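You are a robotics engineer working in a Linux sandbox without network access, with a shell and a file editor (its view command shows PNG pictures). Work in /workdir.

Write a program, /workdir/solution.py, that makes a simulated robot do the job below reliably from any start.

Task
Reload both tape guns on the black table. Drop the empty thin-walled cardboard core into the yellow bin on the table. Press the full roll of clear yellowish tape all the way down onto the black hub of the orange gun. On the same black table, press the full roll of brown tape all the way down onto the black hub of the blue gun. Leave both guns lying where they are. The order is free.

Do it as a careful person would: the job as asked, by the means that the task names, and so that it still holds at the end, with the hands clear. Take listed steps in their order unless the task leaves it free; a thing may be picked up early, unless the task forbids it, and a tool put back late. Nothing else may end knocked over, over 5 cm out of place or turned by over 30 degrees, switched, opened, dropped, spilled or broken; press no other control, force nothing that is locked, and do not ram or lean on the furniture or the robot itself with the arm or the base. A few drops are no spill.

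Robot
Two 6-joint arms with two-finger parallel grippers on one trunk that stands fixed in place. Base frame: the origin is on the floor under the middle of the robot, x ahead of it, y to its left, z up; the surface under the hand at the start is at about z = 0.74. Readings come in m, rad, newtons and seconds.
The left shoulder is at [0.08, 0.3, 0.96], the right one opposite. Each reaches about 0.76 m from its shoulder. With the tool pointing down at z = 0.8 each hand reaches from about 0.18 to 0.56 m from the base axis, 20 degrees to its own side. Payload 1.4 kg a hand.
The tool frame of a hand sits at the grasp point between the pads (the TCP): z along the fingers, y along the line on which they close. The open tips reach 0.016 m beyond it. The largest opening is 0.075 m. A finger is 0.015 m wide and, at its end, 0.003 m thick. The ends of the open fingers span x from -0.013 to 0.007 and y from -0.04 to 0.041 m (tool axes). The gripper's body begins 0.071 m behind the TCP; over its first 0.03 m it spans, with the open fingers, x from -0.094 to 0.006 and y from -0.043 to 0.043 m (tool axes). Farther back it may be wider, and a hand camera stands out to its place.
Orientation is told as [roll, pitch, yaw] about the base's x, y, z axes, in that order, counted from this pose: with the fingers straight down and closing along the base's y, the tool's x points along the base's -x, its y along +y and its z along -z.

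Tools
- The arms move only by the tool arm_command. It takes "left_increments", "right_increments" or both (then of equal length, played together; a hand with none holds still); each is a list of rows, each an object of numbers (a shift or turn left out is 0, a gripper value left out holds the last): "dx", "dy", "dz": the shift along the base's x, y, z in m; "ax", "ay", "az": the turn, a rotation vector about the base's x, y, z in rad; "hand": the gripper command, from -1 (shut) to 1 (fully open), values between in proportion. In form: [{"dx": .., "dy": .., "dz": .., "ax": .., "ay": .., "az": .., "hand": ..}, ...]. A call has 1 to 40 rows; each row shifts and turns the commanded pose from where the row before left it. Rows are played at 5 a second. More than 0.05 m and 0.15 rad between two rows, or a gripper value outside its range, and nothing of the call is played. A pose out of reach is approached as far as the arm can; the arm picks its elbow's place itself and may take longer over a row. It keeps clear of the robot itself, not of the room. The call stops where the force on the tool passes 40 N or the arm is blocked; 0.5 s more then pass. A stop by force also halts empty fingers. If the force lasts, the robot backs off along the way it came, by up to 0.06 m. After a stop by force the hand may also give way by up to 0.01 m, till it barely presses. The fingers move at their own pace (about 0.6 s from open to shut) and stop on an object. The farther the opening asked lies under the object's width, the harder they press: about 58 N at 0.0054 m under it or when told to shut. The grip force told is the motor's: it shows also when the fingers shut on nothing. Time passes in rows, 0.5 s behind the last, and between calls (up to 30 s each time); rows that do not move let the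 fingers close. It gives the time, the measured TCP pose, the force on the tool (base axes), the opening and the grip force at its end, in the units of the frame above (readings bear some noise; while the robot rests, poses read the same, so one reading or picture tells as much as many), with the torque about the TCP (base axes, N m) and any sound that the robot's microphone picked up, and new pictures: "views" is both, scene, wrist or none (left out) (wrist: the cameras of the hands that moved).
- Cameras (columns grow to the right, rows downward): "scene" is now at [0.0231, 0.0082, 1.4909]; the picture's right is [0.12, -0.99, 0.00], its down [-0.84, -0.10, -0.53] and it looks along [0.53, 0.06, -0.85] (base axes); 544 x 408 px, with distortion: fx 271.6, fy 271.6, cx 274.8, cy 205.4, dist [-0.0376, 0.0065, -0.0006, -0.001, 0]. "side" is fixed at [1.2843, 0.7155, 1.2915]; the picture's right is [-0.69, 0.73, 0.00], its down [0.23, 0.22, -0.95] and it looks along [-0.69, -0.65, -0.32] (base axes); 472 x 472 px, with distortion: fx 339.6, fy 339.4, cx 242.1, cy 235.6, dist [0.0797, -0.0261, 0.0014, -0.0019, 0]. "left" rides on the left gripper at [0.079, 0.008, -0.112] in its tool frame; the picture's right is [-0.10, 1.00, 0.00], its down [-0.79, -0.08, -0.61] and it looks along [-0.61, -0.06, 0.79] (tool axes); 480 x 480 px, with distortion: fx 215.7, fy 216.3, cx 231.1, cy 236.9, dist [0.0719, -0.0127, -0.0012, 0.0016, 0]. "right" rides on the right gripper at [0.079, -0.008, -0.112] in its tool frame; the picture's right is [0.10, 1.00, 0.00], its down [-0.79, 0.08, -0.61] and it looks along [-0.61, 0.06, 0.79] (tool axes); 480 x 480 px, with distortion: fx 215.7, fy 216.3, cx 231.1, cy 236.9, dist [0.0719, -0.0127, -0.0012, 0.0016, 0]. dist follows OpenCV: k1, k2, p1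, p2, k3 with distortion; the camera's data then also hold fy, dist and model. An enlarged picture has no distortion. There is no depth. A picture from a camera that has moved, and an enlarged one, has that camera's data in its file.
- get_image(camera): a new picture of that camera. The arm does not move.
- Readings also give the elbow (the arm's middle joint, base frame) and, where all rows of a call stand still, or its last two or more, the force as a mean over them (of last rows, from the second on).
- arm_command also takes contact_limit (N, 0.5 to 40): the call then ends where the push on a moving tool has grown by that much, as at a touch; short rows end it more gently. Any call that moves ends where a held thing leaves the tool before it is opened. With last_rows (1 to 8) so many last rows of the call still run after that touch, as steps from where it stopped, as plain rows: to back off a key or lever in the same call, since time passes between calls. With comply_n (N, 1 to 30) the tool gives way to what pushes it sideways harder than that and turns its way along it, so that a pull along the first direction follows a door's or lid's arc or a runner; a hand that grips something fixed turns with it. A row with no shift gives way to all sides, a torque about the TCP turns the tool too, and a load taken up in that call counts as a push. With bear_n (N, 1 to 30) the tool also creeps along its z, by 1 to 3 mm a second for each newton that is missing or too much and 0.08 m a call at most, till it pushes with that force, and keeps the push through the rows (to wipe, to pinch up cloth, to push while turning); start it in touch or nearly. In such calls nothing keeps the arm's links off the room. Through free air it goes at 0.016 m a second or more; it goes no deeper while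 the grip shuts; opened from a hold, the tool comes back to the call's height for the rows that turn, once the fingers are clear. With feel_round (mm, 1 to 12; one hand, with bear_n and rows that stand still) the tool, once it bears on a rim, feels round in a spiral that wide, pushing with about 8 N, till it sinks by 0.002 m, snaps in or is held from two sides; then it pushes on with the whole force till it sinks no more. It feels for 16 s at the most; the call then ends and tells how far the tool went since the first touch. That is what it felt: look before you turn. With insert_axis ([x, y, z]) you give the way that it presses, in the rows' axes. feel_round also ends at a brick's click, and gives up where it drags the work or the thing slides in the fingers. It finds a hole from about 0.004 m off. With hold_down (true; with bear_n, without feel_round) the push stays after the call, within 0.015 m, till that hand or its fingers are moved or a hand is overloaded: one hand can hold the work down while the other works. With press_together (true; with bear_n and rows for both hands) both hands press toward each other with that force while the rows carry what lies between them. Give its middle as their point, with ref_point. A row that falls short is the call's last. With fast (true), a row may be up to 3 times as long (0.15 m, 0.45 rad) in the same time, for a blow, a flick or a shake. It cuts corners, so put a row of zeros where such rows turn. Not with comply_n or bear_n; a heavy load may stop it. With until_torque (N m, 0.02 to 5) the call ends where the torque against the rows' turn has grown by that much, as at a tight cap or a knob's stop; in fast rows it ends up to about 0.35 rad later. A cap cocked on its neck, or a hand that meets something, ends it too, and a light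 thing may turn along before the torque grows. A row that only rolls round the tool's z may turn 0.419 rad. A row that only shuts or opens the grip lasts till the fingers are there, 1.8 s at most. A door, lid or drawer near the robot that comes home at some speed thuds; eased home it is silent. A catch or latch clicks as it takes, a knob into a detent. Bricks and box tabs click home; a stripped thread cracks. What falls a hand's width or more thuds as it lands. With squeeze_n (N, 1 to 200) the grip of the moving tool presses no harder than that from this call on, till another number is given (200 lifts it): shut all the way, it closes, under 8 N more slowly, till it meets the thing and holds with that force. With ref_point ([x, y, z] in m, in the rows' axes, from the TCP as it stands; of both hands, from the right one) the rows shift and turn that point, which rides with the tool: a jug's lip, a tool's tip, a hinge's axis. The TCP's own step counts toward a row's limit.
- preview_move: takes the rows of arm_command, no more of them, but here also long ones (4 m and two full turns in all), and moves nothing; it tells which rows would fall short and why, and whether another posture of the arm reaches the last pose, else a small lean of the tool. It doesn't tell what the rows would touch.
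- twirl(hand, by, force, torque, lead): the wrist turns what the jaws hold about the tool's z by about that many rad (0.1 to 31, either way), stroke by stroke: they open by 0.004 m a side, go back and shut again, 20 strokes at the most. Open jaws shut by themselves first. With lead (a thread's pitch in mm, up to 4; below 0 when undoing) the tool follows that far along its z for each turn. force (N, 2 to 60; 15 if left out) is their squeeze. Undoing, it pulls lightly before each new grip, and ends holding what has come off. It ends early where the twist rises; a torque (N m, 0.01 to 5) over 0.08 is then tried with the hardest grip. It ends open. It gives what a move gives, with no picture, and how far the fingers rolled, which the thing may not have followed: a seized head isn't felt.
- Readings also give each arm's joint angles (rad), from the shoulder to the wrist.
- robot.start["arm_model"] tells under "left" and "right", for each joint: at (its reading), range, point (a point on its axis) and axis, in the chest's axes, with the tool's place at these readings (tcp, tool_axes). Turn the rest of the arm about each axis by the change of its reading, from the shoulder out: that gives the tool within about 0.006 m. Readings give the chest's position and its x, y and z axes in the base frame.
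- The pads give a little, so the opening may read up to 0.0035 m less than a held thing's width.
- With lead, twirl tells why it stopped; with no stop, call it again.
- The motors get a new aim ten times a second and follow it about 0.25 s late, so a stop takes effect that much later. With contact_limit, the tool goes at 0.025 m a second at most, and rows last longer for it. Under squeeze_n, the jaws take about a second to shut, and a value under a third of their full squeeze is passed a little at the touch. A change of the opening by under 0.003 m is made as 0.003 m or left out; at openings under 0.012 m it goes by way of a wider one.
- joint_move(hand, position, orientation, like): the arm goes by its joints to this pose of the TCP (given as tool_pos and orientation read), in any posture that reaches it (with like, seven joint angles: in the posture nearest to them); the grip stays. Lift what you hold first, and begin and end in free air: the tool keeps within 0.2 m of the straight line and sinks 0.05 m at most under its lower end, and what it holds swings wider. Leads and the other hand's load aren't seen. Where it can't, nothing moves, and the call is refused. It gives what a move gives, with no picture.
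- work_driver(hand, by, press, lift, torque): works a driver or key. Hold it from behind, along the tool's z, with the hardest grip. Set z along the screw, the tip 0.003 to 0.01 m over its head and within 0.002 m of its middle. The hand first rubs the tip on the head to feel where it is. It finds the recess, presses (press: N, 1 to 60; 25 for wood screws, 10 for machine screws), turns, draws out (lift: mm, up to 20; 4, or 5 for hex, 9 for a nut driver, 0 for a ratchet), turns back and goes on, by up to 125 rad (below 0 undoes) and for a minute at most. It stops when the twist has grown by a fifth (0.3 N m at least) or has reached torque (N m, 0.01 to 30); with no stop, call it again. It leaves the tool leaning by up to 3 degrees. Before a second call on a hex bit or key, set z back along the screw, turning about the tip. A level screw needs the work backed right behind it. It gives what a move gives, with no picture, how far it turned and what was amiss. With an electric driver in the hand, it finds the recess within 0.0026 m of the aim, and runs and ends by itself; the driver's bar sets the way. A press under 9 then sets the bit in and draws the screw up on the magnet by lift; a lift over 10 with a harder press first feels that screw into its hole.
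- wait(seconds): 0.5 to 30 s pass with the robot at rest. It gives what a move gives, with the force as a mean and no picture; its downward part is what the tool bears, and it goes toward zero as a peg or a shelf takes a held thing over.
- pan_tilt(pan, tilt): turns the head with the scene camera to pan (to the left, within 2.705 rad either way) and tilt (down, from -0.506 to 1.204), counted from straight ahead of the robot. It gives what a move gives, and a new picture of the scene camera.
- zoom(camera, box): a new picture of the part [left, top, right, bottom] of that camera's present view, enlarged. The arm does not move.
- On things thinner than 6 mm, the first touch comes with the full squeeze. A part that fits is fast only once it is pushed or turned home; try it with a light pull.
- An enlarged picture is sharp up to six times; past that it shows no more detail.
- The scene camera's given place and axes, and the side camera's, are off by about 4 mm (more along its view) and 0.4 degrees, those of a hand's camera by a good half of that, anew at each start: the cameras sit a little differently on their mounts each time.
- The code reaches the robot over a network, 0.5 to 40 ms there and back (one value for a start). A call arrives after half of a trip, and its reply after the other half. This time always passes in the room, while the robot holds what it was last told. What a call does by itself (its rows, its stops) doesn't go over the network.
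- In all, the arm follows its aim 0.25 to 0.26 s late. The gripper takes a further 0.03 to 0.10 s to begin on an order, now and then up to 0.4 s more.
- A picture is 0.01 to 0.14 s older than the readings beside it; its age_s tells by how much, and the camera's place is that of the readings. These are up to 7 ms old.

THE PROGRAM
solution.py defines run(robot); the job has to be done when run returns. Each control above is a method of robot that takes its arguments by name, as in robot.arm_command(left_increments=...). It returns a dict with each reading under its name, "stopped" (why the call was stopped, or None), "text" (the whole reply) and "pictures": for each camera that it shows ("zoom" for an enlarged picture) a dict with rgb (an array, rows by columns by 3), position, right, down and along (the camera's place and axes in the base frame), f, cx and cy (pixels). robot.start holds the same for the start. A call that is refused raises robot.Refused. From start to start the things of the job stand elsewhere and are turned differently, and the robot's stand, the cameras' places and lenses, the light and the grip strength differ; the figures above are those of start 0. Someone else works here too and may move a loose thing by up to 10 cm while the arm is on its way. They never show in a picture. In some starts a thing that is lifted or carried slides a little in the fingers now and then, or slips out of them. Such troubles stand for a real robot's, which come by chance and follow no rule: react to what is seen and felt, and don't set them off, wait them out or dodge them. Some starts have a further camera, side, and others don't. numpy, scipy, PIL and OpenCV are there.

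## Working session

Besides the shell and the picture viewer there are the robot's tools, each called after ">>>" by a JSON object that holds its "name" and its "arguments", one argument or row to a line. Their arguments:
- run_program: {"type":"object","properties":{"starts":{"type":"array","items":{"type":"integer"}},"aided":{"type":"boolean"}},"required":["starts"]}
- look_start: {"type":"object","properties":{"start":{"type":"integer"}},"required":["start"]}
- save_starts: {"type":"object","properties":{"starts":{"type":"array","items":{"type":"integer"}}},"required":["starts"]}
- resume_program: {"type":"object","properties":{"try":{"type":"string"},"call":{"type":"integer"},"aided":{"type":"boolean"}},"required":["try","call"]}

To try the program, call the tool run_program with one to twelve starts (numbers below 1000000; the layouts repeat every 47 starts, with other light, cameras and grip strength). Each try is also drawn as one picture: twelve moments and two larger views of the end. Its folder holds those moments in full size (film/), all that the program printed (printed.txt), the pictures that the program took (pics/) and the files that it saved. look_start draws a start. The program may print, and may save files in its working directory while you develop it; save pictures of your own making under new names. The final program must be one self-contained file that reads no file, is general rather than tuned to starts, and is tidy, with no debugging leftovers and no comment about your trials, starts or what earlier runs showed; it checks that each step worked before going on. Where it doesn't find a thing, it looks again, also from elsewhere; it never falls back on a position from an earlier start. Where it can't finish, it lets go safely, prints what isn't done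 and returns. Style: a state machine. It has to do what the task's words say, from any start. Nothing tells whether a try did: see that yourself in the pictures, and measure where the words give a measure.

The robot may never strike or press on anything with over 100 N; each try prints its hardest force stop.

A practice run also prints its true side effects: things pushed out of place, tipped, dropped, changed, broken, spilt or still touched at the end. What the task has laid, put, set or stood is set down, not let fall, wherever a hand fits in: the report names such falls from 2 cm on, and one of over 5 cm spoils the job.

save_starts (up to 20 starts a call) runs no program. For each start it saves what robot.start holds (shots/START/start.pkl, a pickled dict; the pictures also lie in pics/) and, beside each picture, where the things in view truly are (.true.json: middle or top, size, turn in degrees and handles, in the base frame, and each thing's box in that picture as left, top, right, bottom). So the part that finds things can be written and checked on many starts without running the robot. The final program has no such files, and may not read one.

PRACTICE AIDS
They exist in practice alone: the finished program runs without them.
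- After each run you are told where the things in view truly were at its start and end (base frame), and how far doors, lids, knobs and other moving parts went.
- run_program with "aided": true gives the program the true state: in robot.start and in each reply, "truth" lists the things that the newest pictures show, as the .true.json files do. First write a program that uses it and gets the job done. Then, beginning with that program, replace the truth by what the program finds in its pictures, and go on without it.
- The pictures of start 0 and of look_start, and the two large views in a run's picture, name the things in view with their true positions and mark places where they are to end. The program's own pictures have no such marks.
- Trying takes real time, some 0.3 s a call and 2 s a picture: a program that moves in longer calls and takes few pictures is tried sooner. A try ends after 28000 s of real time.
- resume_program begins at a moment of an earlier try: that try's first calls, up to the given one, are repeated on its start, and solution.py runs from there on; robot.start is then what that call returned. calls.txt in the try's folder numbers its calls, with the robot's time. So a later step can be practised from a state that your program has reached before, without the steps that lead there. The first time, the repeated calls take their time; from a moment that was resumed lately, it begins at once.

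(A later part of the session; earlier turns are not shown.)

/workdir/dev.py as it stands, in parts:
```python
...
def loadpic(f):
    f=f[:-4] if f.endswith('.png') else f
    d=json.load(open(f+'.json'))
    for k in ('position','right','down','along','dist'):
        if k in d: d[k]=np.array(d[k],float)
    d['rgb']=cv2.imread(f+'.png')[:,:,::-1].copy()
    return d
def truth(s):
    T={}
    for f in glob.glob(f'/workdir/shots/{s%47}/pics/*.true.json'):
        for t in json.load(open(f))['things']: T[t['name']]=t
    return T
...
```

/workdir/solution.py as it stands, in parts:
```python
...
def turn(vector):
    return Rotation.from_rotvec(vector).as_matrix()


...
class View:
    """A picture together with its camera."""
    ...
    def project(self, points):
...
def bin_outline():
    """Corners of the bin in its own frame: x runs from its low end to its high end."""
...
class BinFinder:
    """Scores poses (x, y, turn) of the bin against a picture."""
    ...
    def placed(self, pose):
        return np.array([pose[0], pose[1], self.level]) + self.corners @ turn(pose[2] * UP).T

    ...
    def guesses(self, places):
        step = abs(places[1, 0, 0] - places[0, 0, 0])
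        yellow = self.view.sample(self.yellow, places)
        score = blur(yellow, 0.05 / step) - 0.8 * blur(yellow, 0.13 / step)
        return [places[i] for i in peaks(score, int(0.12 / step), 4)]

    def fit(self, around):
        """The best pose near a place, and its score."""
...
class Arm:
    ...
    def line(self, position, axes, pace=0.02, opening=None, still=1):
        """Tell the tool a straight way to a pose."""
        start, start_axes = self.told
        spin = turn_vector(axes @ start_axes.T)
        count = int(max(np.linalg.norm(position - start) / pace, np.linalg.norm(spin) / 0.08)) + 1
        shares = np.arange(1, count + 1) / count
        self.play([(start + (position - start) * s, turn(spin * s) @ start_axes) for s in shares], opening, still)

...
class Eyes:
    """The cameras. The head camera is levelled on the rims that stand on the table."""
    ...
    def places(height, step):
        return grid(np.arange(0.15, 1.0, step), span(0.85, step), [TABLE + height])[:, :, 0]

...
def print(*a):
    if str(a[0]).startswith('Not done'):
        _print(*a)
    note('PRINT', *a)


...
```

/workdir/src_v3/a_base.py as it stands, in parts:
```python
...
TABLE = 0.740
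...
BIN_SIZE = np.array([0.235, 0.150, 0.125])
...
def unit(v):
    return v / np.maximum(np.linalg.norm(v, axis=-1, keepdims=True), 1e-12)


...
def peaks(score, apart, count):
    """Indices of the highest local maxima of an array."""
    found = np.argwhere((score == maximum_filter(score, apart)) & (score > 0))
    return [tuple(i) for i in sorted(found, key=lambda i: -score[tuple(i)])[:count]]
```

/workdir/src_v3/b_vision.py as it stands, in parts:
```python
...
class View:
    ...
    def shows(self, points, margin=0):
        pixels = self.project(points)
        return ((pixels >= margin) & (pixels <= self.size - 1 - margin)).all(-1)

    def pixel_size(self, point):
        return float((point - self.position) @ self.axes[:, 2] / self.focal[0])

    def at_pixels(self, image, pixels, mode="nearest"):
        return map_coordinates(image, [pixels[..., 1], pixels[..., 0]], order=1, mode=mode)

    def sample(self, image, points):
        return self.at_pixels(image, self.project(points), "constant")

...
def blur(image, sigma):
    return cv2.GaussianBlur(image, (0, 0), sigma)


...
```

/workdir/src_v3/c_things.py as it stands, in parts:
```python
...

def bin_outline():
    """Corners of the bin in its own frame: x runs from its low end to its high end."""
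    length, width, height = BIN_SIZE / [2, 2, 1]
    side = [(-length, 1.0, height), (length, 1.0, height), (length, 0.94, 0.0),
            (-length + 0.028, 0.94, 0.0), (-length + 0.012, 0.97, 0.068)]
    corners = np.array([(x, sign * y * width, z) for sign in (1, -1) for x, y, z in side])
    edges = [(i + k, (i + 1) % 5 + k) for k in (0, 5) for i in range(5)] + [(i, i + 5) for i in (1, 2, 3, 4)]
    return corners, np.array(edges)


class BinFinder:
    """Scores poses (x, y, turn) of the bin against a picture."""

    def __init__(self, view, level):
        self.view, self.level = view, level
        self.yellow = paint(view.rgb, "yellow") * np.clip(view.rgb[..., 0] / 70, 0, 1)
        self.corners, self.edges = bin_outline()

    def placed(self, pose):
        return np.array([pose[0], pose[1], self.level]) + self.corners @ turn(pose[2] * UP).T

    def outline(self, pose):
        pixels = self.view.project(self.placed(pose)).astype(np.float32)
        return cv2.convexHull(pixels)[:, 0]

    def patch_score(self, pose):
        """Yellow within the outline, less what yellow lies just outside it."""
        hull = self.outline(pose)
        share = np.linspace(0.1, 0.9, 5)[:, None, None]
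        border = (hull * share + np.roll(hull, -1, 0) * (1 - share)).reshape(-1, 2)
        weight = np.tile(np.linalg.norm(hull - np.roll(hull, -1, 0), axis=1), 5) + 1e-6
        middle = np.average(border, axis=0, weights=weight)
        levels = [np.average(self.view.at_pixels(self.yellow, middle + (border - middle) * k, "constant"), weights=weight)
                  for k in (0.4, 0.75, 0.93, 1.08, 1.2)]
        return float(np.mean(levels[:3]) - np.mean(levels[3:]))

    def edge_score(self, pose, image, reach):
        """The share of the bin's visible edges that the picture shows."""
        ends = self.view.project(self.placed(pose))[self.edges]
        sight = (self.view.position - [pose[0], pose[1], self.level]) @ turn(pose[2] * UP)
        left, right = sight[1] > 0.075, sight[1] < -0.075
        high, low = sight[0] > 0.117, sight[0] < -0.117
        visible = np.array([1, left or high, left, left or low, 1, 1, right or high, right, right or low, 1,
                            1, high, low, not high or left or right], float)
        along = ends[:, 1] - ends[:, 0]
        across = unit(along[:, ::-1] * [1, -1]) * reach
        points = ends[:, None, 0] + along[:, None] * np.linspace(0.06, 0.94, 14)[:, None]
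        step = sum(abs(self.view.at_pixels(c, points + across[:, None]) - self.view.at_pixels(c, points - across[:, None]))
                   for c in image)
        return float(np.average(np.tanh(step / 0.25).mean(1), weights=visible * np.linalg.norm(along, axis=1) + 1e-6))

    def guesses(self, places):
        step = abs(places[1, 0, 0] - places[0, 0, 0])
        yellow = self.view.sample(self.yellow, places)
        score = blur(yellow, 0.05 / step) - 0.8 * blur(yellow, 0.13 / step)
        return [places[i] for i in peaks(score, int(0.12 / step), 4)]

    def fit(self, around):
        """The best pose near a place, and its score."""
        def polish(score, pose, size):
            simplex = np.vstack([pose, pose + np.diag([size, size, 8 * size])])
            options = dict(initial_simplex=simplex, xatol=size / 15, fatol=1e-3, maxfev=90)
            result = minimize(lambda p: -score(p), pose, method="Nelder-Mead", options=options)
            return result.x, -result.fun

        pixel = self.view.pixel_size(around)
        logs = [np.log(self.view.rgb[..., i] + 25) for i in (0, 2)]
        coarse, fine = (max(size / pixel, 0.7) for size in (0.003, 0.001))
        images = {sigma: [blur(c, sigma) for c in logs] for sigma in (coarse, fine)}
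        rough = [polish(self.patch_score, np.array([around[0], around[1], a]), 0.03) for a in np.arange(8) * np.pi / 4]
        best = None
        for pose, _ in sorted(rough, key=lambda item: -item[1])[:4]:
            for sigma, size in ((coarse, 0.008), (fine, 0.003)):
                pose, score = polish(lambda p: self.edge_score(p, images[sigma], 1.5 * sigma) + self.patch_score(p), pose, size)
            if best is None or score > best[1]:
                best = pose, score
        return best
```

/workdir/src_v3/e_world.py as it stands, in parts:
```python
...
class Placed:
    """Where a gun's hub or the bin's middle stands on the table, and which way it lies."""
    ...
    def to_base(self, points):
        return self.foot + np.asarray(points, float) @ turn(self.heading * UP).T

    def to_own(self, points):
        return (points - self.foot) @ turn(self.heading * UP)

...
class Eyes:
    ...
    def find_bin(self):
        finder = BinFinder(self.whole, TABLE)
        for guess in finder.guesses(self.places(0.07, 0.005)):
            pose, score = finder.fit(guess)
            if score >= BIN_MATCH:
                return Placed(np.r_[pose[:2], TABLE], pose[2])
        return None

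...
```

View /workdir/v/a.png

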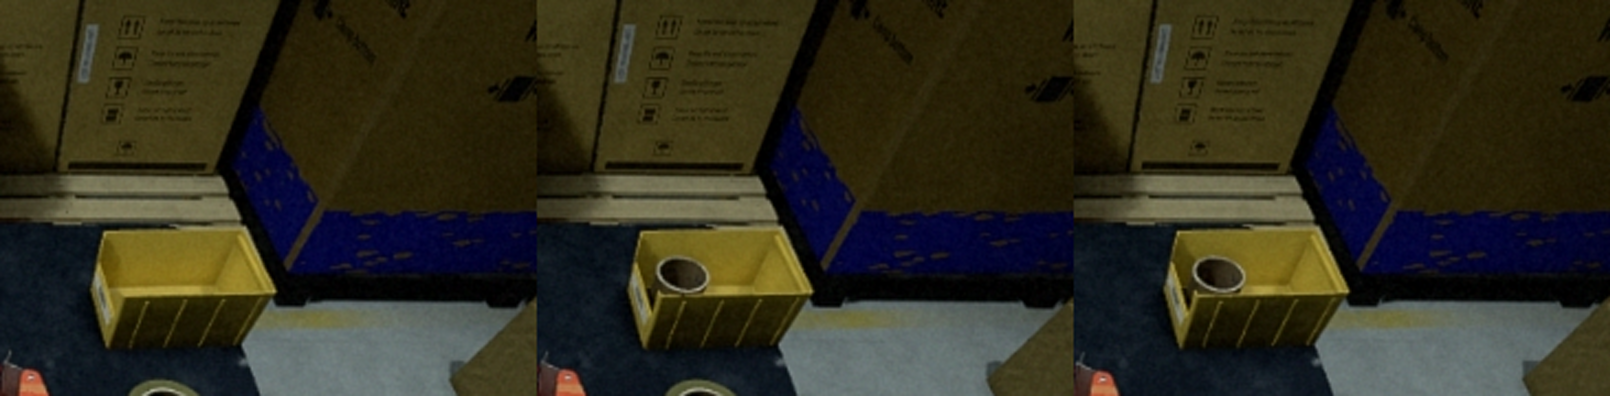

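```bash
cd /workdir; nproc; cat > t_bin.py <<'E'
import sys,glob,re,json,pickle
from multiprocessing import Pool
import solution as S
from dev import loadpic, truth
import numpy as np
def cases(pat):
    out=[]
    for d in sorted(glob.glob('runs/'+pat)):
        s=int(d.split('start')[1]); t=truth(s)['parts bin']
        fs=sorted(glob.glob(d+'/pics/*_scene.json'))
        keep=[]
        for f in fs[1:]:
            j=json.load(open(f))
            if abs(j['along'][1])<0.03: keep.append(f[:-5])
        if len(keep)>1: out+=[(keep[0],t),(keep[-1],t)]
    return out
def one(a):
    f,t=a
    v=S.View(loadpic(f)); fi=S.BinFinder(v,S.TABLE)
    res=[]
    for g in fi.guesses(S.Eyes.places(0.07,0.005)):
        p,sc=fi.fit(g); res.append((p,sc))
    c=np.array(t['centre'][:2])
    return f,[(round(float(np.linalg.norm(p[:2]-c))*1000),round(float((np.degrees(p[2])-t['yaw']+90+180)%360-180)),round(float(sc),2)) for p,sc in res]
if __name__=='__main__':
    cs=sum([cases(p) for p in sys.argv[1:]],[])
    with Pool(8) as P:
        for f,r in P.imap(one,cs): print(f,r)
E
OMP_NUM_THREADS=1 OPENBLAS_NUM_THREADS=1 python3 t_bin.py '014_*' '015_*'
```

```text
2
runs/014_start10/pics/004_scene [(34, -1, 1.25), (610, -51, 0.56), (1782, 88, 0.5), (1148, -130, 0.66)]
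runs/014_start10/pics/212_scene [(40, 2, 1.11), (644, -52, 0.63), (1089, -133, 0.54), (1160, 48, 0.69)]
runs/014_start12/pics/004_scene [(10, 179, 1.49), (535, 41, 0.63), (1245, 57, 0.58), (686, 1, 0.59)]
runs/014_start12/pics/222_scene [(7, -180, 1.41), (566, -139, 0.6), (1260, -163, 0.53), (387, 167, 0.58)]
runs/014_start13/pics/004_scene [(22, 180, 1.57), (619, 39, 0.59), (577, 166, 0.56), (726, 12, 0.29)]
runs/014_start13/pics/268_scene [(22, 180, 1.46), (613, 119, 0.58), (590, 165, 0.61), (680, -160, 0.36)]
runs/014_start14/pics/004_scene [(20, -179, 1.64), (1439, 117, 0.6), (1388, 24, 0.29), (1588, 75, 0.49)]
runs/014_start14/pics/192_scene [(20, -179, 1.6), (20, -179, 1.6), (1496, -167, 0.35), (1386, 25, 0.28)]
runs/014_start15/pics/004_scene [(4, -179, 1.51), (699, 172, 0.57), (701, -65, 0.37), (1155, -77, 0.57)]
runs/014_start15/pics/193_scene [(215, 101, 0.79), (9, -179, 1.36), (683, 171, 0.56), (710, -61, 0.31)]
runs/014_start16/pics/004_scene [(11, 180, 1.54), (623, 83, 0.49), (1239, 22, 0.87), (557, -20, 0.57)]
runs/014_start16/pics/194_scene [(11, -180, 1.49), (630, 162, 0.52), (1308, 21, 0.78), (540, 104, 0.53)]
runs/014_start17/pics/004_scene [(4, 178, 1.47), (698, 137, 0.55), (626, 45, 0.56), (1145, -25, 0.55)]
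runs/014_start17/pics/207_scene [(6, -179, 1.41), (5, -180, 1.41), (663, -46, 0.55), (657, -43, 0.56)]
runs/014_start18/pics/004_scene [(14, 177, 1.6), (577, 130, 0.5), (1349, 146, 0.84), (476, -129, 0.59)]
runs/014_start18/pics/190_scene [(14, 177, 1.52), (573, -171, 0.53), (454, 171, 0.44), (1352, 148, 0.78)]
runs/014_start4/pics/004_scene [(10, 1, 1.6), (572, -135, 0.56), (1236, 141, 0.83), (623, -82, 0.49)]
runs/014_start4/pics/195_scene [(11, 0, 1.5), (560, 44, 0.41), (1235, 141, 0.82), (1161, -172, 0.49)]
runs/014_start9/pics/004_scene [(6, 179, 1.48), (670, -86, 0.51), (522, 36, 0.56), (1243, -45, 0.85)]
runs/014_start9/pics/183_scene [(27, -5, 1.31), (679, -90, 0.51), (509, 87, 0.57), (1226, -46, 0.81)]
runs/015_start19/pics/004_scene [(20, -179, 1.45), (640, 136, 0.48), (1235, -176, 0.77), (1130, -140, 0.48)]
runs/015_start19/pics/186_scene [(19, -177, 1.39), (653, 139, 0.48), (1217, -174, 0.73), (664, -129, 0.43)]
runs/015_start20/pics/004_scene [(5, -179, 1.51), (612, 178, 0.54), (626, 124, 0.6), (1170, -133, 0.74)]
runs/015_start20/pics/185_scene [(238, 86, 0.81), (27, -178, 1.29), (633, -3, 0.52), (688, -98, 0.69)]
runs/015_start21/pics/004_scene [(16, 180, 1.63), (16, 180, 1.63), (624, 34, 0.55), (586, 154, 0.52)]
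runs/015_start21/pics/187_scene [(17, 0, 1.35), (645, -151, 0.58), (568, 154, 0.48), (1223, 68, 0.71)]
runs/015_start22/pics/004_scene [(17, -179, 1.63), (692, -148, 0.48), (1129, 162, 0.7), (666, -149, 0.44)]
runs/015_start22/pics/183_scene [(18, -180, 1.59), (18, -180, 1.59), (684, -148, 0.47), (1121, 70, 0.54)]
runs/015_start23/pics/004_scene [(13, -179, 1.34), (689, -91, 0.46), (670, -64, 0.53), (1112, -59, 0.63)]
runs/015_start23/pics/248_scene [(17, 2, 1.18), (17, 2, 1.18), (702, -101, 0.47), (660, -6, 0.51)]
runs/015_start24/pics/004_scene [(12, 179, 1.44), (544, 36, 0.52), (593, -91, 0.54), (1348, 131, 0.82)]
runs/015_start24/pics/171_scene [(6, 1, 1.27), (514, -144, 0.56), (597, -90, 0.53), (1164, 140, 0.52)]
runs/015_start25/pics/004_scene [(5, 179, 1.49), (604, 4, 0.46), (514, 37, 0.51), (1290, -47, 0.84)]
runs/015_start25/pics/216_scene [(6, 179, 1.39), (633, -83, 0.46), (502, 2, 0.44), (1299, -47, 0.8)]
runs/015_start26/pics/004_scene [(17, 0, 1.67), (653, 128, 0.52), (1391, -9, 0.72), (499, -136, 0.46)]
runs/015_start26/pics/185_scene [(17, 0, 1.54), (17, 0, 1.54), (17, 0, 1.54), (672, -95, 0.52)]
runs/015_start27/pics/004_scene [(18, -179, 1.5), (1349, -118, 0.77), (525, 4, 0.48), (1253, -80, 0.47)]
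runs/015_start27/pics/214_scene [(15, -178, 1.31), (1304, -118, 0.82), (380, 18, 0.38), (1287, -15, 0.37)]
runs/015_start28/pics/004_scene [(17, -180, 1.37), (1232, -128, 0.6), (1113, -8, 0.49), (684, -75, 0.46)]
runs/015_start28/pics/299_scene [(17, 180, 1.24), (1154, -137, 0.7), (1169, 154, 0.38), (671, -1, 0.47)]
runs/015_start29/pics/004_scene [(8, -1, 1.61), (685, -154, 0.46), (741, -123, 0.53), (1061, -21, 0.69)]
runs/015_start29/pics/253_scene [(7, -1, 1.54), (717, -155, 0.46), (696, 55, 0.38), (1059, -21, 0.68)]
runs/015_start30/pics/004_scene [(26, 180, 1.54), (721, 32, 0.41), (595, 129, 0.62), (1230, 85, 0.66)]
runs/015_start30/pics/188_scene [(26, 179, 1.39), (582, 40, 0.43), (582, 164, 0.62), (1238, 84, 0.69)]
```

```bash
cd /workdir; python3 - <<'E'
from dev import *
for s in range(47):
    t=truth(s)['parts bin']; print(s,t['centre'],t.get('size'),t['yaw'],end=' | ')
    if s%2: print()
E
echo; grep -n 'world\|TRUE.*bin\|drop shift\|core patch' runs/014_start10/log.txt | cut -c1-300|head; python3 - <<'E'
import sys; sys.path.insert(0,'/workdir')
import solution as S, cv2, numpy as np
from dev import loadpic, truth
ims=[]
for f in ('runs/014_start10/pics/004_scene','runs/014_start10/pics/212_scene','runs/015_start30/pics/004_scene'):
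    v=S.View(loadpic(f)); fi=S.BinFinder(v,S.TABLE)
    p,sc=fi.fit(fi.guesses(S.Eyes.places(0.07,0.005))[0]); print(p,sc)
    k=5; im=cv2.resize(np.clip(v.rgb*1.5,0,255).astype(np.uint8),None,fx=k,fy=k,interpolation=cv2.INTER_CUBIC)
    px=(v.project(fi.placed(p))*k+k/2).astype(int)
    for a,b in fi.edges: cv2.line(im,tuple(map(int,px[a])),tuple(map(int,px[b])),(255,0,0),1)
    c=px.mean(0).astype(int); ims.append(im[c[1]-220:c[1]+220,c[0]-280:c[0]+280])
cv2.imwrite('v/a.png',np.hstack(ims)[:,:,::-1])
E
```

```text
0 [0.828, -0.247, 0.802] [0.15, 0.235, 0.125] 33.0 | 1 [0.704, -0.351, 0.802] [0.15, 0.235, 0.125] -30.0 | 
2 [0.804, -0.381, 0.802] [0.15, 0.235, 0.125] 108.0 | 3 [0.779, -0.337, 0.802] [0.15, 0.235, 0.125] -86.0 | 
4 [0.795, -0.394, 0.802] [0.15, 0.235, 0.125] 170.0 | 5 [0.8, -0.38, 0.802] [0.15, 0.235, 0.125] 165.0 | 
6 [0.769, -0.384, 0.802] [0.15, 0.235, 0.125] 102.0 | 7 [0.65, -0.41, 0.802] [0.15, 0.235, 0.125] 38.0 | 
8 [0.797, -0.384, 0.802] [0.15, 0.235, 0.125] -99.0 | 9 [0.714, -0.393, 0.802] [0.15, 0.235, 0.125] -3.0 | 
10 [0.805, -0.298, 0.802] [0.15, 0.235, 0.125] 89.0 | 11 [0.558, -0.705, 0.802] [0.15, 0.235, 0.125] -87.0 | 
12 [0.717, -0.407, 0.802] [0.15, 0.235, 0.125] -5.0 | 13 [0.812, -0.329, 0.802] [0.15, 0.235, 0.125] -129.0 | 
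14 [0.588, -0.674, 0.802] [0.15, 0.235, 0.125] -68.0 | 15 [0.809, -0.284, 0.802] [0.15, 0.235, 0.125] -104.0 | 
16 [0.736, -0.426, 0.802] [0.15, 0.235, 0.125] -71.0 | 17 [0.814, -0.287, 0.802] [0.15, 0.235, 0.125] 43.0 | 
18 [0.751, -0.482, 0.802] [0.15, 0.235, 0.125] 165.0 | 19 [0.815, -0.34, 0.802] [0.15, 0.235, 0.125] 129.0 | 
20 [0.81, -0.284, 0.802] [0.15, 0.235, 0.125] -87.0 | 21 [0.756, -0.331, 0.802] [0.15, 0.235, 0.125] 63.0 | 
22 [0.823, -0.287, 0.802] [0.15, 0.235, 0.125] 149.0 | 23 [0.835, -0.262, 0.802] [0.15, 0.235, 0.125] 98.0 | 
24 [0.76, -0.382, 0.802] [0.15, 0.235, 0.125] -178.0 | 25 [0.765, -0.439, 0.802] [0.15, 0.235, 0.125] -2.0 | 
26 [0.679, -0.482, 0.802] [0.15, 0.235, 0.125] 146.0 | 27 [0.731, -0.501, 0.802] [0.15, 0.235, 0.125] 69.0 | 
28 [0.801, -0.362, 0.802] [0.15, 0.235, 0.125] 86.0 | 29 [0.818, -0.218, 0.802] [0.15, 0.235, 0.125] 157.0 | 
30 [0.782, -0.4, 0.802] [0.15, 0.235, 0.125] -129.0 | 31 [0.801, -0.361, 0.802] [0.15, 0.235, 0.125] 19.0 | 
32 [0.725, -0.401, 0.802] [0.15, 0.235, 0.125] 99.0 | 33 [0.747, -0.319, 0.802] [0.15, 0.235, 0.125] -84.0 | 
34 [0.743, -0.403, 0.802] [0.15, 0.235, 0.125] 170.0 | 35 [0.817, -0.282, 0.802] [0.15, 0.235, 0.125] 76.0 | 
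36 [0.747, -0.427, 0.802] [0.15, 0.235, 0.125] 74.0 | 37 [0.795, -0.307, 0.802] [0.15, 0.235, 0.125] 58.0 | 
38 [0.76, -0.341, 0.802] [0.15, 0.235, 0.125] -38.0 | 39 [0.664, -0.528, 0.802] [0.15, 0.235, 0.125] -14.0 | 
40 [0.793, -0.323, 0.802] [0.15, 0.235, 0.125] -9.0 | 41 [0.822, -0.262, 0.802] [0.15, 0.235, 0.125] 5.0 | 
42 [0.757, -0.369, 0.802] [0.15, 0.235, 0.125] 18.0 | 43 [0.782, -0.205, 0.802] [0.15, 0.235, 0.125] 16.0 | 
44 [0.647, -0.442, 0.802] [0.15, 0.235, 0.125] 104.0 | 45 [0.749, -0.446, 0.802] [0.15, 0.235, 0.125] 123.0 | 
46 [0.727, -0.449, 0.802] [0.15, 0.235, 0.125] 94.0 | 
1:      #    TRUE core [0.269, -0.23, 0.776] t0 yNone | bin [0.805, -0.298, 0.802] t0 y89.0 | clear [0.451, -0.291, 0.776] t0 yNone | Ohub [0.497, -0.028, 0.746] tNone y-90.0 | brown [0.392, 0.417, 0.776] t0 yNone | Bhub [0.56, 0.22, 0.747] tNone y-90.0
11:      # world {'core': ([271.0, -222.4, 812.8], np.float64(0.1)), 'brown': ([390.9, 425.0, 811.8], np.float64(0.1)), 'clear': ([453.5, -282.5, 811.6], np.float64(0.1))} {'orange': [498.0, -19.0], 'blue': [561.0, 229.5]} ([0.838, -0.292], -2)
50:      # drop shift [-7.9 -9.8  9.1] sink 0.06 aim [-20.5   0.1 145.4]
66:      # core patch 5671
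72:      # world {'brown': ([390.9, 425.0, 811.8], np.float64(0.1)), 'clear': ([453.5, -282.4, 811.7], np.float64(0.1))} {'orange': [498.0, -19.5], 'blue': [560.5, 229.5]} ([0.792, -0.287], 0)
165:      # world {'core': ([851.4, -289.4, 814.2], np.float64(0.3)), 'brown': ([391.3, 425.3, 811.4], np.float64(0.1)), 'clear': ([497.2, -20.4, 818.1], np.float64(0.0))} {'orange': [496.5, -21.0], 'blue': [560.5, 229.5]} ([0.792, -0.303], 270)
199:      # world {'core': ([851.4, -289.4, 814.2], np.float64(0.3)), 'brown': ([391.3, 425.3, 811.4], np.float64(0.1)), 'clear': ([497.4, -20.4, 818.2], np.float64(0.0))} {'orange': [496.5, -21.0], 'blue': [560.5, 229.5]} ([0.792, -0.33], 94)
228:      # world {'brown': ([422.6, 516.4, 812.0], np.float64(0.1)), 'core': ([851.2, -289.4, 814.5], np.float64(0.2)), 'clear': ([496.7, -20.5, 818.9], np.float64(0.0))} {'orange': [496.5, -21.0], 'blue': [560.5, 229.5]} ([0.819, -0.291], 0)
320:      # world {'core': ([851.7, -289.5, 814.0], np.float64(0.3)), 'brown': ([560.0, 225.3, 818.3], np.float64(0.1)), 'clear': ([496.7, -20.5, 818.9], np.float64(0.0))} {'orange': [496.5, -21.0], 'blue': [560.0, 225.0]} ([0.792, -0.286], 0)
352:      # world {'core': ([851.7, -289.5, 813.9], np.float64(0.3)), 'brown': ([560.1, 225.3, 818.2], np.float64(0.1)), 'clear': ([496.7, -20.5, 818.9], np.float64(0.0))} {'orange': [496.5, -21.0], 'blue': [560.5, 225.0]} ([0.818, -0.288], 182)
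[ 0.8 -0.3 -0. ] 1.2485348310645294
[ 0.8 -0.3  0. ] 1.1137708763184495
[ 0.8 -0.4  5.6] 1.5352199582858588
```

View /workdir/v/a.png

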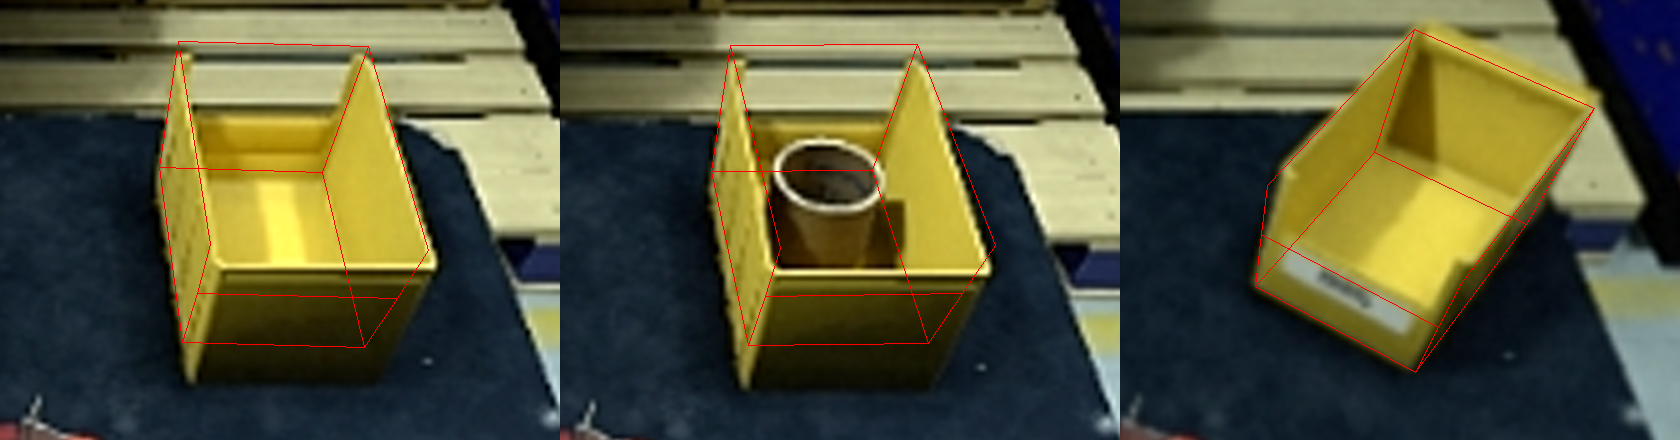

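```bash
cd /workdir; python3 - <<'E'
import sys,glob; sys.path.insert(0,'/workdir')
import solution as S, cv2, numpy as np
from dev import loadpic, truth
ims=[]
for d in ('014_start10','015_start29','015_start24','015_start30','015_start26','014_start17'):
    s=int(d.split('start')[1]); t=truth(s)['parts bin']
    c=np.array(t['centre'])
    for f in sorted(glob.glob(f'runs/{d}/pics/0[01]*_zoom.png'))[::-1]:
        v=S.View(loadpic(f))
        if np.linalg.norm(v.project(c+[0,0,.06])-v.size/2)<60: break
    print(f,v.size)
    im=np.clip(v.rgb*1.4,0,255).astype(np.uint8).copy()
    cor,ed=S.bin_outline()
    P=np.r_[c[:2],S.TABLE]+cor@S.turn(np.radians(t['yaw']+90)*S.UP).T
    px=v.project(P).astype(int)
    for a,b in ed: cv2.line(im,tuple(map(int,px[a])),tuple(map(int,px[b])),(255,0,0),1)
    ims.append(im)
cv2.imwrite('v/a.png',np.vstack([np.hstack(ims[:3]),np.hstack(ims[3:])])[:,:,::-1])
E
```

```text
runs/014_start10/pics/011_zoom.png [544 410]
runs/015_start29/pics/011_zoom.png [544 410]
runs/015_start24/pics/011_zoom.png [544 410]
runs/015_start30/pics/011_zoom.png [544 410]
runs/015_start26/pics/011_zoom.png [544 410]
runs/014_start17/pics/011_zoom.png [544 410]
```

View /workdir/v/a.png

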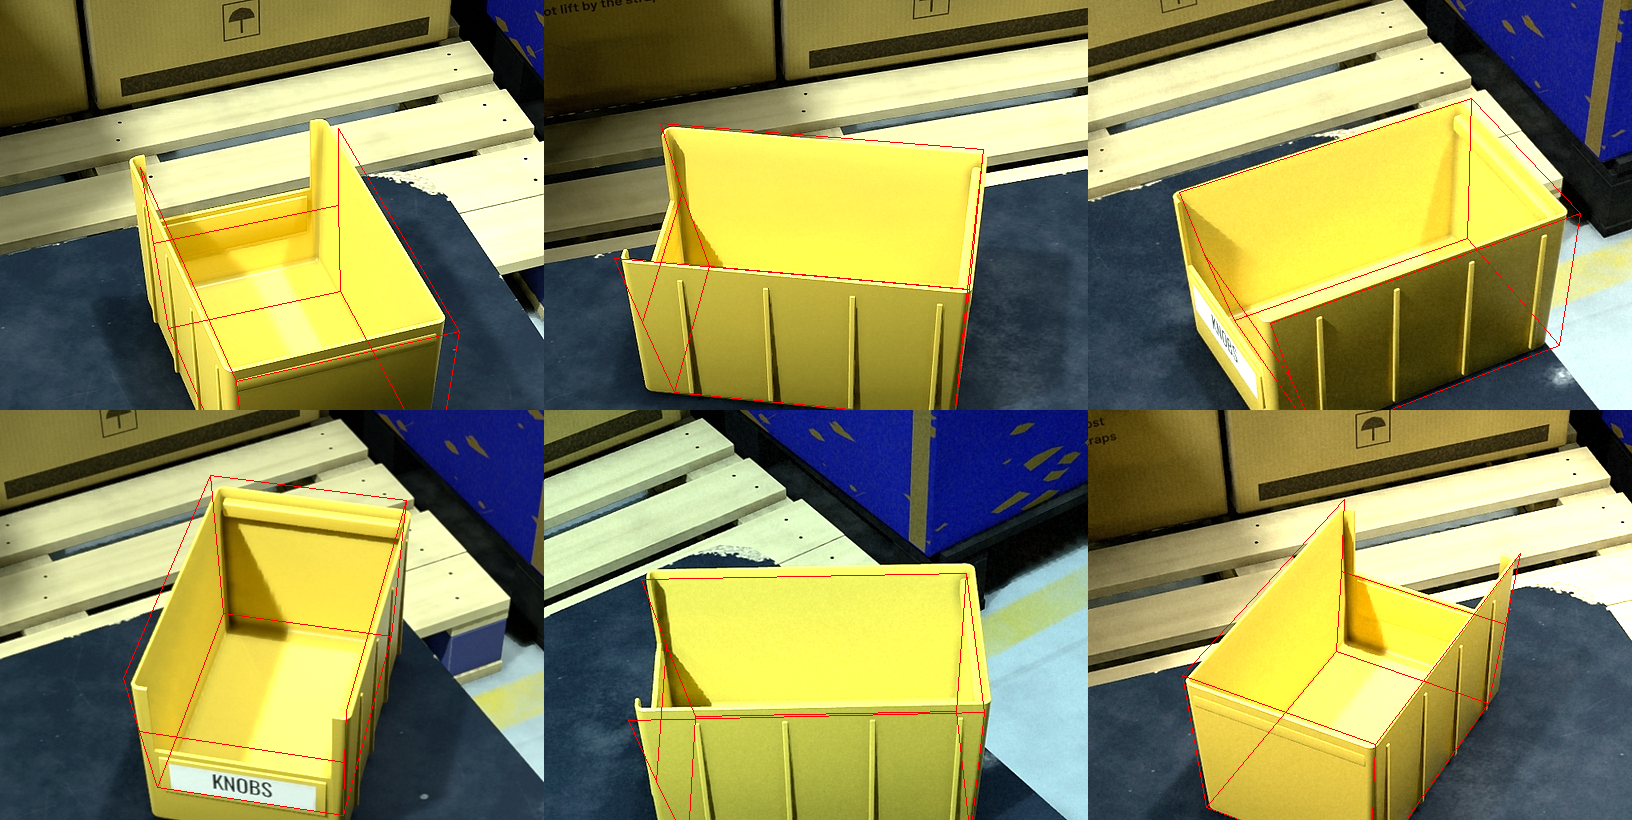

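```bash
cd /workdir; cp -r src src_v4; cat ed.py; cat > /tmp/e.py <<'E'
import sys; sys.path.insert(0,'/workdir')
s=open('/workdir/src/c_things.py').read()
i=s.index('def bin_outline():')
new='''class BinFinder:
    """Scores poses (x, y, turn) of the bin against a picture. Its x runs from its low end to its high end."""

    # Corners: the four at the top, the four at the bottom, the two of the low end's edge.
    CORNERS = np.array([(x * (BIN_SIZE[0] / 2 - inset), y * (BIN_SIZE[1] / 2 - inset), z)
                        for z, inset, count in ((BIN_SIZE[2], 0.001, 4), (0.0, 0.006, 4), (0.068, 0.003, 2))
                        for x, y in [(-1, -1), (-1, 1), (1, 1), (1, -1)][:count]])
    WALLS = np.array([(8, 9, 5, 4), (1, 2, 6, 5), (2, 3, 7, 6), (3, 0, 4, 7)])
    OUTWARD = np.array([(-1, 0, 0), (0, 1, 0), (1, 0, 0), (0, -1, 0)])

    def __init__(self, view):
        self.view = view
        red, green, blue = np.moveaxis(view.rgb, -1, 0)
        self.yellow = np.clip((np.log((np.minimum(red, green) + 6) / (blue + 6)) - 0.25) / 0.4, 0, 1)

    def placed(self, pose):
        return self.view.project(Placed(np.r_[pose[:2], TABLE], pose[2]).to_base(self.CORNERS))

    def patch_score(self, pose):
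        """Yellow within the silhouette, less what yellow lies just outside it."""
        pixels = self.placed(pose)
        margin = max(int(0.12 * np.ptp(pixels, axis=0).min()), 1)
        low = np.clip(pixels.min(0).astype(int) - margin - 1, 0, self.view.size - 2)
        high = np.clip(pixels.max(0).astype(int) + margin + 2, low + 2, self.view.size)
        yellow = self.yellow[low[1]:high[1], low[0]:high[0]]
        inside = np.zeros(yellow.shape, np.uint8)
        for face in [*self.WALLS, (4, 5, 6, 7)]:
            cv2.fillConvexPoly(inside, np.round((pixels[list(face)] - low) * 16).astype(np.int32), 1, shift=4)
        around = cv2.dilate(inside, np.ones((2 * margin + 1,) * 2, np.uint8)) - inside
        return cv2.mean(yellow, inside)[0] - cv2.mean(yellow, around)[0]

    def edge_score(self, pose, image, reach):
        """The share of the bin's visible edges that the picture shows."""
        sight = Placed(np.r_[pose[:2], TABLE], pose[2]).to_own(self.view.position)
        facing = self.OUTWARD @ sight > abs(self.OUTWARD) @ BIN_SIZE / 2
        edges = [*self.WALLS[:, :2], (0, 8), (1, 9), *self.WALLS[facing, 2:]]
        edges += [self.WALLS[i, [0, 3]] for i in range(4) if facing[i] or facing[i - 1]]
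        ends = self.placed(pose)[np.array(edges)]
        along = ends[:, 1] - ends[:, 0]
        across = unit(along[:, ::-1] * [1, -1]) * reach
        points = ends[:, None, 0] + along[:, None] * np.linspace(0.06, 0.94, 14)[:, None]
        step = sum(abs(self.view.at_pixels(c, points + across[:, None]) - self.view.at_pixels(c, points - across[:, None]))
                   for c in image)
        return float(np.average(np.tanh(step / 0.25).mean(1), weights=np.linalg.norm(along, axis=1) + 1e-6))

    def guesses(self, places):
        step = abs(places[1, 0, 0] - places[0, 0, 0])
        yellow = self.view.sample(self.yellow, places)
        score = blur(yellow, 0.05 / step) - 0.8 * blur(yellow, 0.13 / step)
        return [places[i] for i in peaks(score, int(0.12 / step), 4)]

    def fit(self, around):
        """The best pose near a place, and its score."""
        def polish(score, pose, size):
            simplex = np.vstack([pose, pose + np.diag([size, size, 8 * size])])
            options = dict(initial_simplex=simplex, xatol=size / 15, fatol=1e-3, maxfev=90)
            result = minimize(lambda p: -score(p), pose, method="Nelder-Mead", options=options)
            return result.x, -result.fun

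        pixel = self.view.pixel_size(around)
        logs = [np.log(self.view.rgb[..., i] + 25) for i in (0, 2)]
        coarse, fine = (max(size / pixel, 0.7) for size in (0.005, 0.001))
        images = {sigma: [blur(c, sigma) for c in logs] for sigma in (coarse, fine)}
        rough = [polish(self.patch_score, np.array([around[0], around[1], a]), 0.03) for a in np.arange(8) * np.pi / 4]
        rough = [pose + [0, 0, flip] for pose, _ in sorted(rough, key=lambda item: -item[1])[:3] for flip in (0, np.pi)]
        best = None
        for pose in rough:
            for sigma, size in ((coarse, 0.01), (fine, 0.003)):
                pose, score = polish(lambda p: self.edge_score(p, images[sigma], 1.5 * sigma) + self.patch_score(p), pose, size)
            if best is None or score > best[1]:
                best = pose, score
        return best
'''
open('/workdir/src/c_things.py','w').write(s[:i]+new)
s=open('/workdir/src/e_world.py').read()
s=s.replace("BinFinder(self.whole, TABLE)","BinFinder(self.whole)")
open('/workdir/src/e_world.py','w').write(s)
E
python3 /tmp/e.py; python3 build.py dev_tail.py; sed -i 's/S.BinFinder(v,S.TABLE)/S.BinFinder(v)/; s/-t\[.yaw.\]+90+180/-t["yaw"]-90+180/; s/Pool(8)/Pool(2)/' t_bin.py; time OMP_NUM_THREADS=1 OPENBLAS_NUM_THREADS=1 python3 t_bin.py '014_*' '015_*'
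```

```text
def sub(f,a,b,n=1):
    f='/workdir/src/'+f if '/' not in f else f
    s=open(f).read(); assert s.count(a)>=1,(f,a); assert n==0 or s.count(a)==n,(f,a,s.count(a)); open(f,'w').write(s.replace(a,b))
def between(f,a,b,new):
    """replace from the start of a up to (not including) b"""
    f='/workdir/src/'+f if '/' not in f else f
    s=open(f).read(); i=s.index(a); j=len(s) if b is None else s.index(b,i); open(f,'w').write(s[:i]+new+s[j:])
runs/014_start10/pics/004_scene [(18, 3, 1.73), (682, 86, 1.41), (1284, -133, 1.22), (474, -173, 0.78)]
runs/014_start10/pics/212_scene [(22, 2, 1.68), (682, 86, 1.42), (1279, -132, 1.21), (533, -169, 0.88)]
runs/014_start12/pics/004_scene [(12, 0, 1.8), (570, -139, 1.41), (1348, -40, 1.17), (461, 3, 0.82)]
runs/014_start12/pics/222_scene [(12, 0, 1.75), (566, -139, 1.43), (1337, -40, 1.16), (446, -4, 0.8)]
runs/014_start13/pics/004_scene [(6, -1, 1.76), (655, -56, 1.24), (1299, 85, 1.22), (471, -42, 0.82)]
runs/014_start13/pics/268_scene [(663, -57, 1.3), (7, -1, 1.72), (7, -1, 1.72), (1312, 86, 1.16)]
runs/014_start14/pics/004_scene [(16, 2, 1.64), (388, 71, 0.59), (1490, 121, 1.14), (432, -60, 0.96)]
runs/014_start14/pics/192_scene [(17, 1, 1.62), (1493, 119, 1.17), (526, -147, 0.79), (431, -61, 0.96)]
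runs/014_start15/pics/004_scene [(699, -81, 1.34), (9, 3, 1.62), (1260, 60, 1.14), (338, 103, 0.82)]
runs/014_start15/pics/193_scene [(702, -82, 1.33), (10, 3, 1.57), (161, -76, 0.83), (1161, 61, 1.08)]
runs/014_start16/pics/004_scene [(7, -1, 1.84), (1291, 25, 1.28), (648, -14, 0.8), (404, -96, 0.76)]
runs/014_start16/pics/194_scene [(7, 0, 1.79), (1294, 25, 1.28), (647, -18, 0.79), (618, -115, 1.27)]
runs/014_start17/pics/004_scene [(6, 0, 1.74), (660, -131, 0.76), (728, 132, 1.27), (1211, -86, 1.2)]
runs/014_start17/pics/207_scene [(660, -130, 0.73), (3, -2, 1.7), (727, 132, 1.29), (1197, -86, 1.2)]
runs/014_start18/pics/004_scene [(10, -1, 1.87), (1379, 149, 1.27), (566, 20, 0.88), (535, 9, 1.21)]
runs/014_start18/pics/190_scene [(10, 0, 1.81), (1376, 149, 1.27), (534, 11, 1.3), (493, 22, 0.95)]
runs/014_start4/pics/004_scene [(9, 2, 1.79), (638, 5, 1.35), (1274, 145, 1.2), (386, -173, 0.82)]
runs/014_start4/pics/195_scene [(9, 2, 1.8), (638, 6, 1.38), (1281, 144, 1.2), (387, -173, 0.8)]
runs/014_start9/pics/004_scene [(6, 0, 1.78), (675, -175, 0.74), (620, 177, 1.32), (1319, -42, 1.24)]
runs/014_start9/pics/183_scene [(5, -179, 1.74), (667, -85, 0.76), (5, -179, 1.74), (621, 177, 1.34)]
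runs/015_start19/pics/004_scene [(16, 1, 1.8), (661, 46, 0.71), (1251, -174, 1.33), (400, 57, 0.86)]
runs/015_start19/pics/186_scene [(644, 143, 0.71), (14, 1, 1.74), (1235, -174, 1.33), (697, 50, 1.06)]
runs/015_start20/pics/004_scene [(691, 80, 1.29), (4, 1, 1.65), (622, -1, 0.79), (1255, 45, 1.22)]
runs/015_start20/pics/185_scene [(687, -98, 1.3), (624, 178, 0.72), (1181, 45, 1.17), (4, 1, 1.62)]
runs/015_start21/pics/004_scene [(10, -1, 1.82), (1330, -104, 1.23), (441, 120, 0.89), (628, -150, 0.77)]
runs/015_start21/pics/187_scene [(14, -1, 1.74), (1332, -105, 1.23), (623, -139, 0.77), (440, 118, 0.9)]
runs/015_start22/pics/004_scene [(14, 0, 1.82), (1191, 167, 1.34), (696, 123, 0.7), (743, 30, 1.0)]
runs/015_start22/pics/183_scene [(15, 0, 1.77), (1205, 167, 1.33), (15, 0, 1.77), (689, 125, 0.7)]
runs/015_start23/pics/004_scene [(11, 2, 1.6), (764, 76, 1.21), (701, -178, 0.67), (1110, -142, 1.15)]
runs/015_start23/pics/248_scene [(12, 2, 1.54), (758, 77, 1.23), (716, 73, 0.68), (1185, -142, 1.22)]
runs/015_start24/pics/004_scene [(11, 1, 1.82), (1364, 135, 1.26), (580, -8, 1.3), (435, 178, 0.84)]
runs/015_start24/pics/171_scene [(11, -1, 1.78), (1278, 135, 1.18), (542, 35, 1.29), (434, 179, 0.83)]
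runs/015_start25/pics/004_scene [(2, -1, 1.79), (1367, -43, 1.24), (525, -172, 0.85), (583, 180, 1.21)]
runs/015_start25/pics/216_scene [(6, -1, 1.7), (1350, -44, 1.24), (530, -173, 0.81), (581, -179, 1.29)]
runs/015_start26/pics/004_scene [(15, 0, 1.89), (1398, 169, 1.37), (652, 129, 0.82), (535, 28, 1.23)]
runs/015_start26/pics/185_scene [(16, 0, 1.81), (1385, 169, 1.37), (16, 0, 1.81), (655, 34, 0.79)]
runs/015_start27/pics/004_scene [(11, 3, 1.7), (448, -68, 0.86), (1373, -114, 1.21), (560, 107, 1.38)]
runs/015_start27/pics/214_scene [(14, 3, 1.63), (443, -73, 0.96), (1376, -115, 1.21), (561, 106, 1.4)]
runs/015_start28/pics/004_scene [(15, 1, 1.8), (1267, -132, 1.34), (460, 99, 0.83), (642, 129, 0.99)]
runs/015_start28/pics/299_scene [(22, 1, 1.72), (1258, -132, 1.33), (459, 99, 0.81), (648, 129, 0.98)]
runs/015_start29/pics/004_scene [(735, 20, 0.67), (5, 178, 1.75), (1144, 159, 1.23), (798, 18, 1.2)]
runs/015_start29/pics/253_scene [(750, 16, 0.69), (2, 2, 1.72), (1127, 159, 1.22), (798, 18, 1.24)]
runs/015_start30/pics/004_scene [(586, 37, 0.72), (9, -1, 1.8), (619, -54, 1.39), (1318, 85, 1.22)]
runs/015_start30/pics/188_scene [(594, 40, 0.72), (6, -2, 1.74), (619, -54, 1.39), (1327, 85, 1.22)]
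real	0m46.360s
user	1m30.675s
sys	0m0.359s
```

```bash
cd /workdir; cat > t_bin.py <<'E'
import sys,glob,re,json,pickle
from multiprocessing import Pool
import solution as S
from dev import loadpic, truth
import numpy as np
def cases(pat):
    out=[]
    if pat=='shots':
        return [(f'shots/{s}/pics/000_scene',truth(s)['parts bin']) for s in range(47)]
    for d in sorted(glob.glob('runs/'+pat)):
        s=int(d.split('start')[1]); t=truth(s)['parts bin']
        fs=sorted(glob.glob(d+'/pics/*_scene.json'))
        keep=[]
        for f in fs[1:]:
            j=json.load(open(f))
            if abs(j['along'][1])<0.03: keep.append(f[:-5])
        if len(keep)>1: out+=[(keep[0],t),(keep[-1],t)]
    return out
def one(a):
    f,t=a
    v=S.View(loadpic(f)); fi=S.BinFinder(v)
    res=[]
    for g in fi.guesses(S.Eyes.places(0.07,0.005)):
        p,sc=fi.fit(g); res.append((p,sc,fi.patch_score(p)))
    c=np.array(t['centre'][:2])
    return f,[(round(float(np.linalg.norm(p[:2]-c))*1000),round(float((np.degrees(p[2])-t["yaw"]-90+180)%360-180)),round(float(sc),2),round(ps,2)) for p,sc,ps in res]
if __name__=='__main__':
    cs=sum([cases(p) for p in sys.argv[1:]],[])
    T=[];F=[]
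    with Pool(2) as P:
        for f,r in P.imap(one,cs):
            b=max(r,key=lambda x:x[2]); 
            T+=[x for x in r if x[0]<40]; F+=[x for x in r if x[0]>=40]
            if b[0]>25 or abs(b[1])>6 or b[2]<1.45: print(f,r)
    T=np.array(T);F=np.array(F)
    print('true n',len(T),'of',len(cs),'score',np.quantile(T[:,2],[0,.05,.5,1]),'patch',np.quantile(T[:,3],[0,.05,.5,1]),'edge',np.quantile(T[:,2]-T[:,3],[0,.05,.5,1]))
    print('false score',np.quantile(F[:,2],[.5,.9,1]),'patch',np.quantile(F[:,3],[.5,.9,1]),'edge',np.quantile(F[:,2]-F[:,3],[.5,.9,1]))
E
export OMP_NUM_THREADS=1 OPENBLAS_NUM_THREADS=1; ls shots/3/pics; python3 t_bin.py '014_*' '015_*'
```

```text
000_left.json
000_left.png
000_left.true.json
000_right.json
000_right.png
000_right.true.json
000_scene.json
000_scene.png
000_scene.true.json
000_side.json
000_side.png
000_side.true.json
runs/014_start9/pics/183_scene [(5, -179, 1.74, 0.8), (667, -85, 0.76, 0.33), (5, -179, 1.74, 0.8), (621, 177, 1.34, 0.73)]
runs/015_start29/pics/004_scene [(735, 20, 0.67, 0.32), (5, 178, 1.75, 0.79), (1144, 159, 1.23, 0.54), (798, 18, 1.2, 0.69)]
true n 48 of 44 score [1.5 1.6 1.7 1.9] patch [0.7 0.7 0.8 0.9] edge [0.9 0.9 0.9 1. ]
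false score [1.2 1.3 1.4] patch [0.5 0.7 0.9] edge [0.6 0.7 0.8]
```

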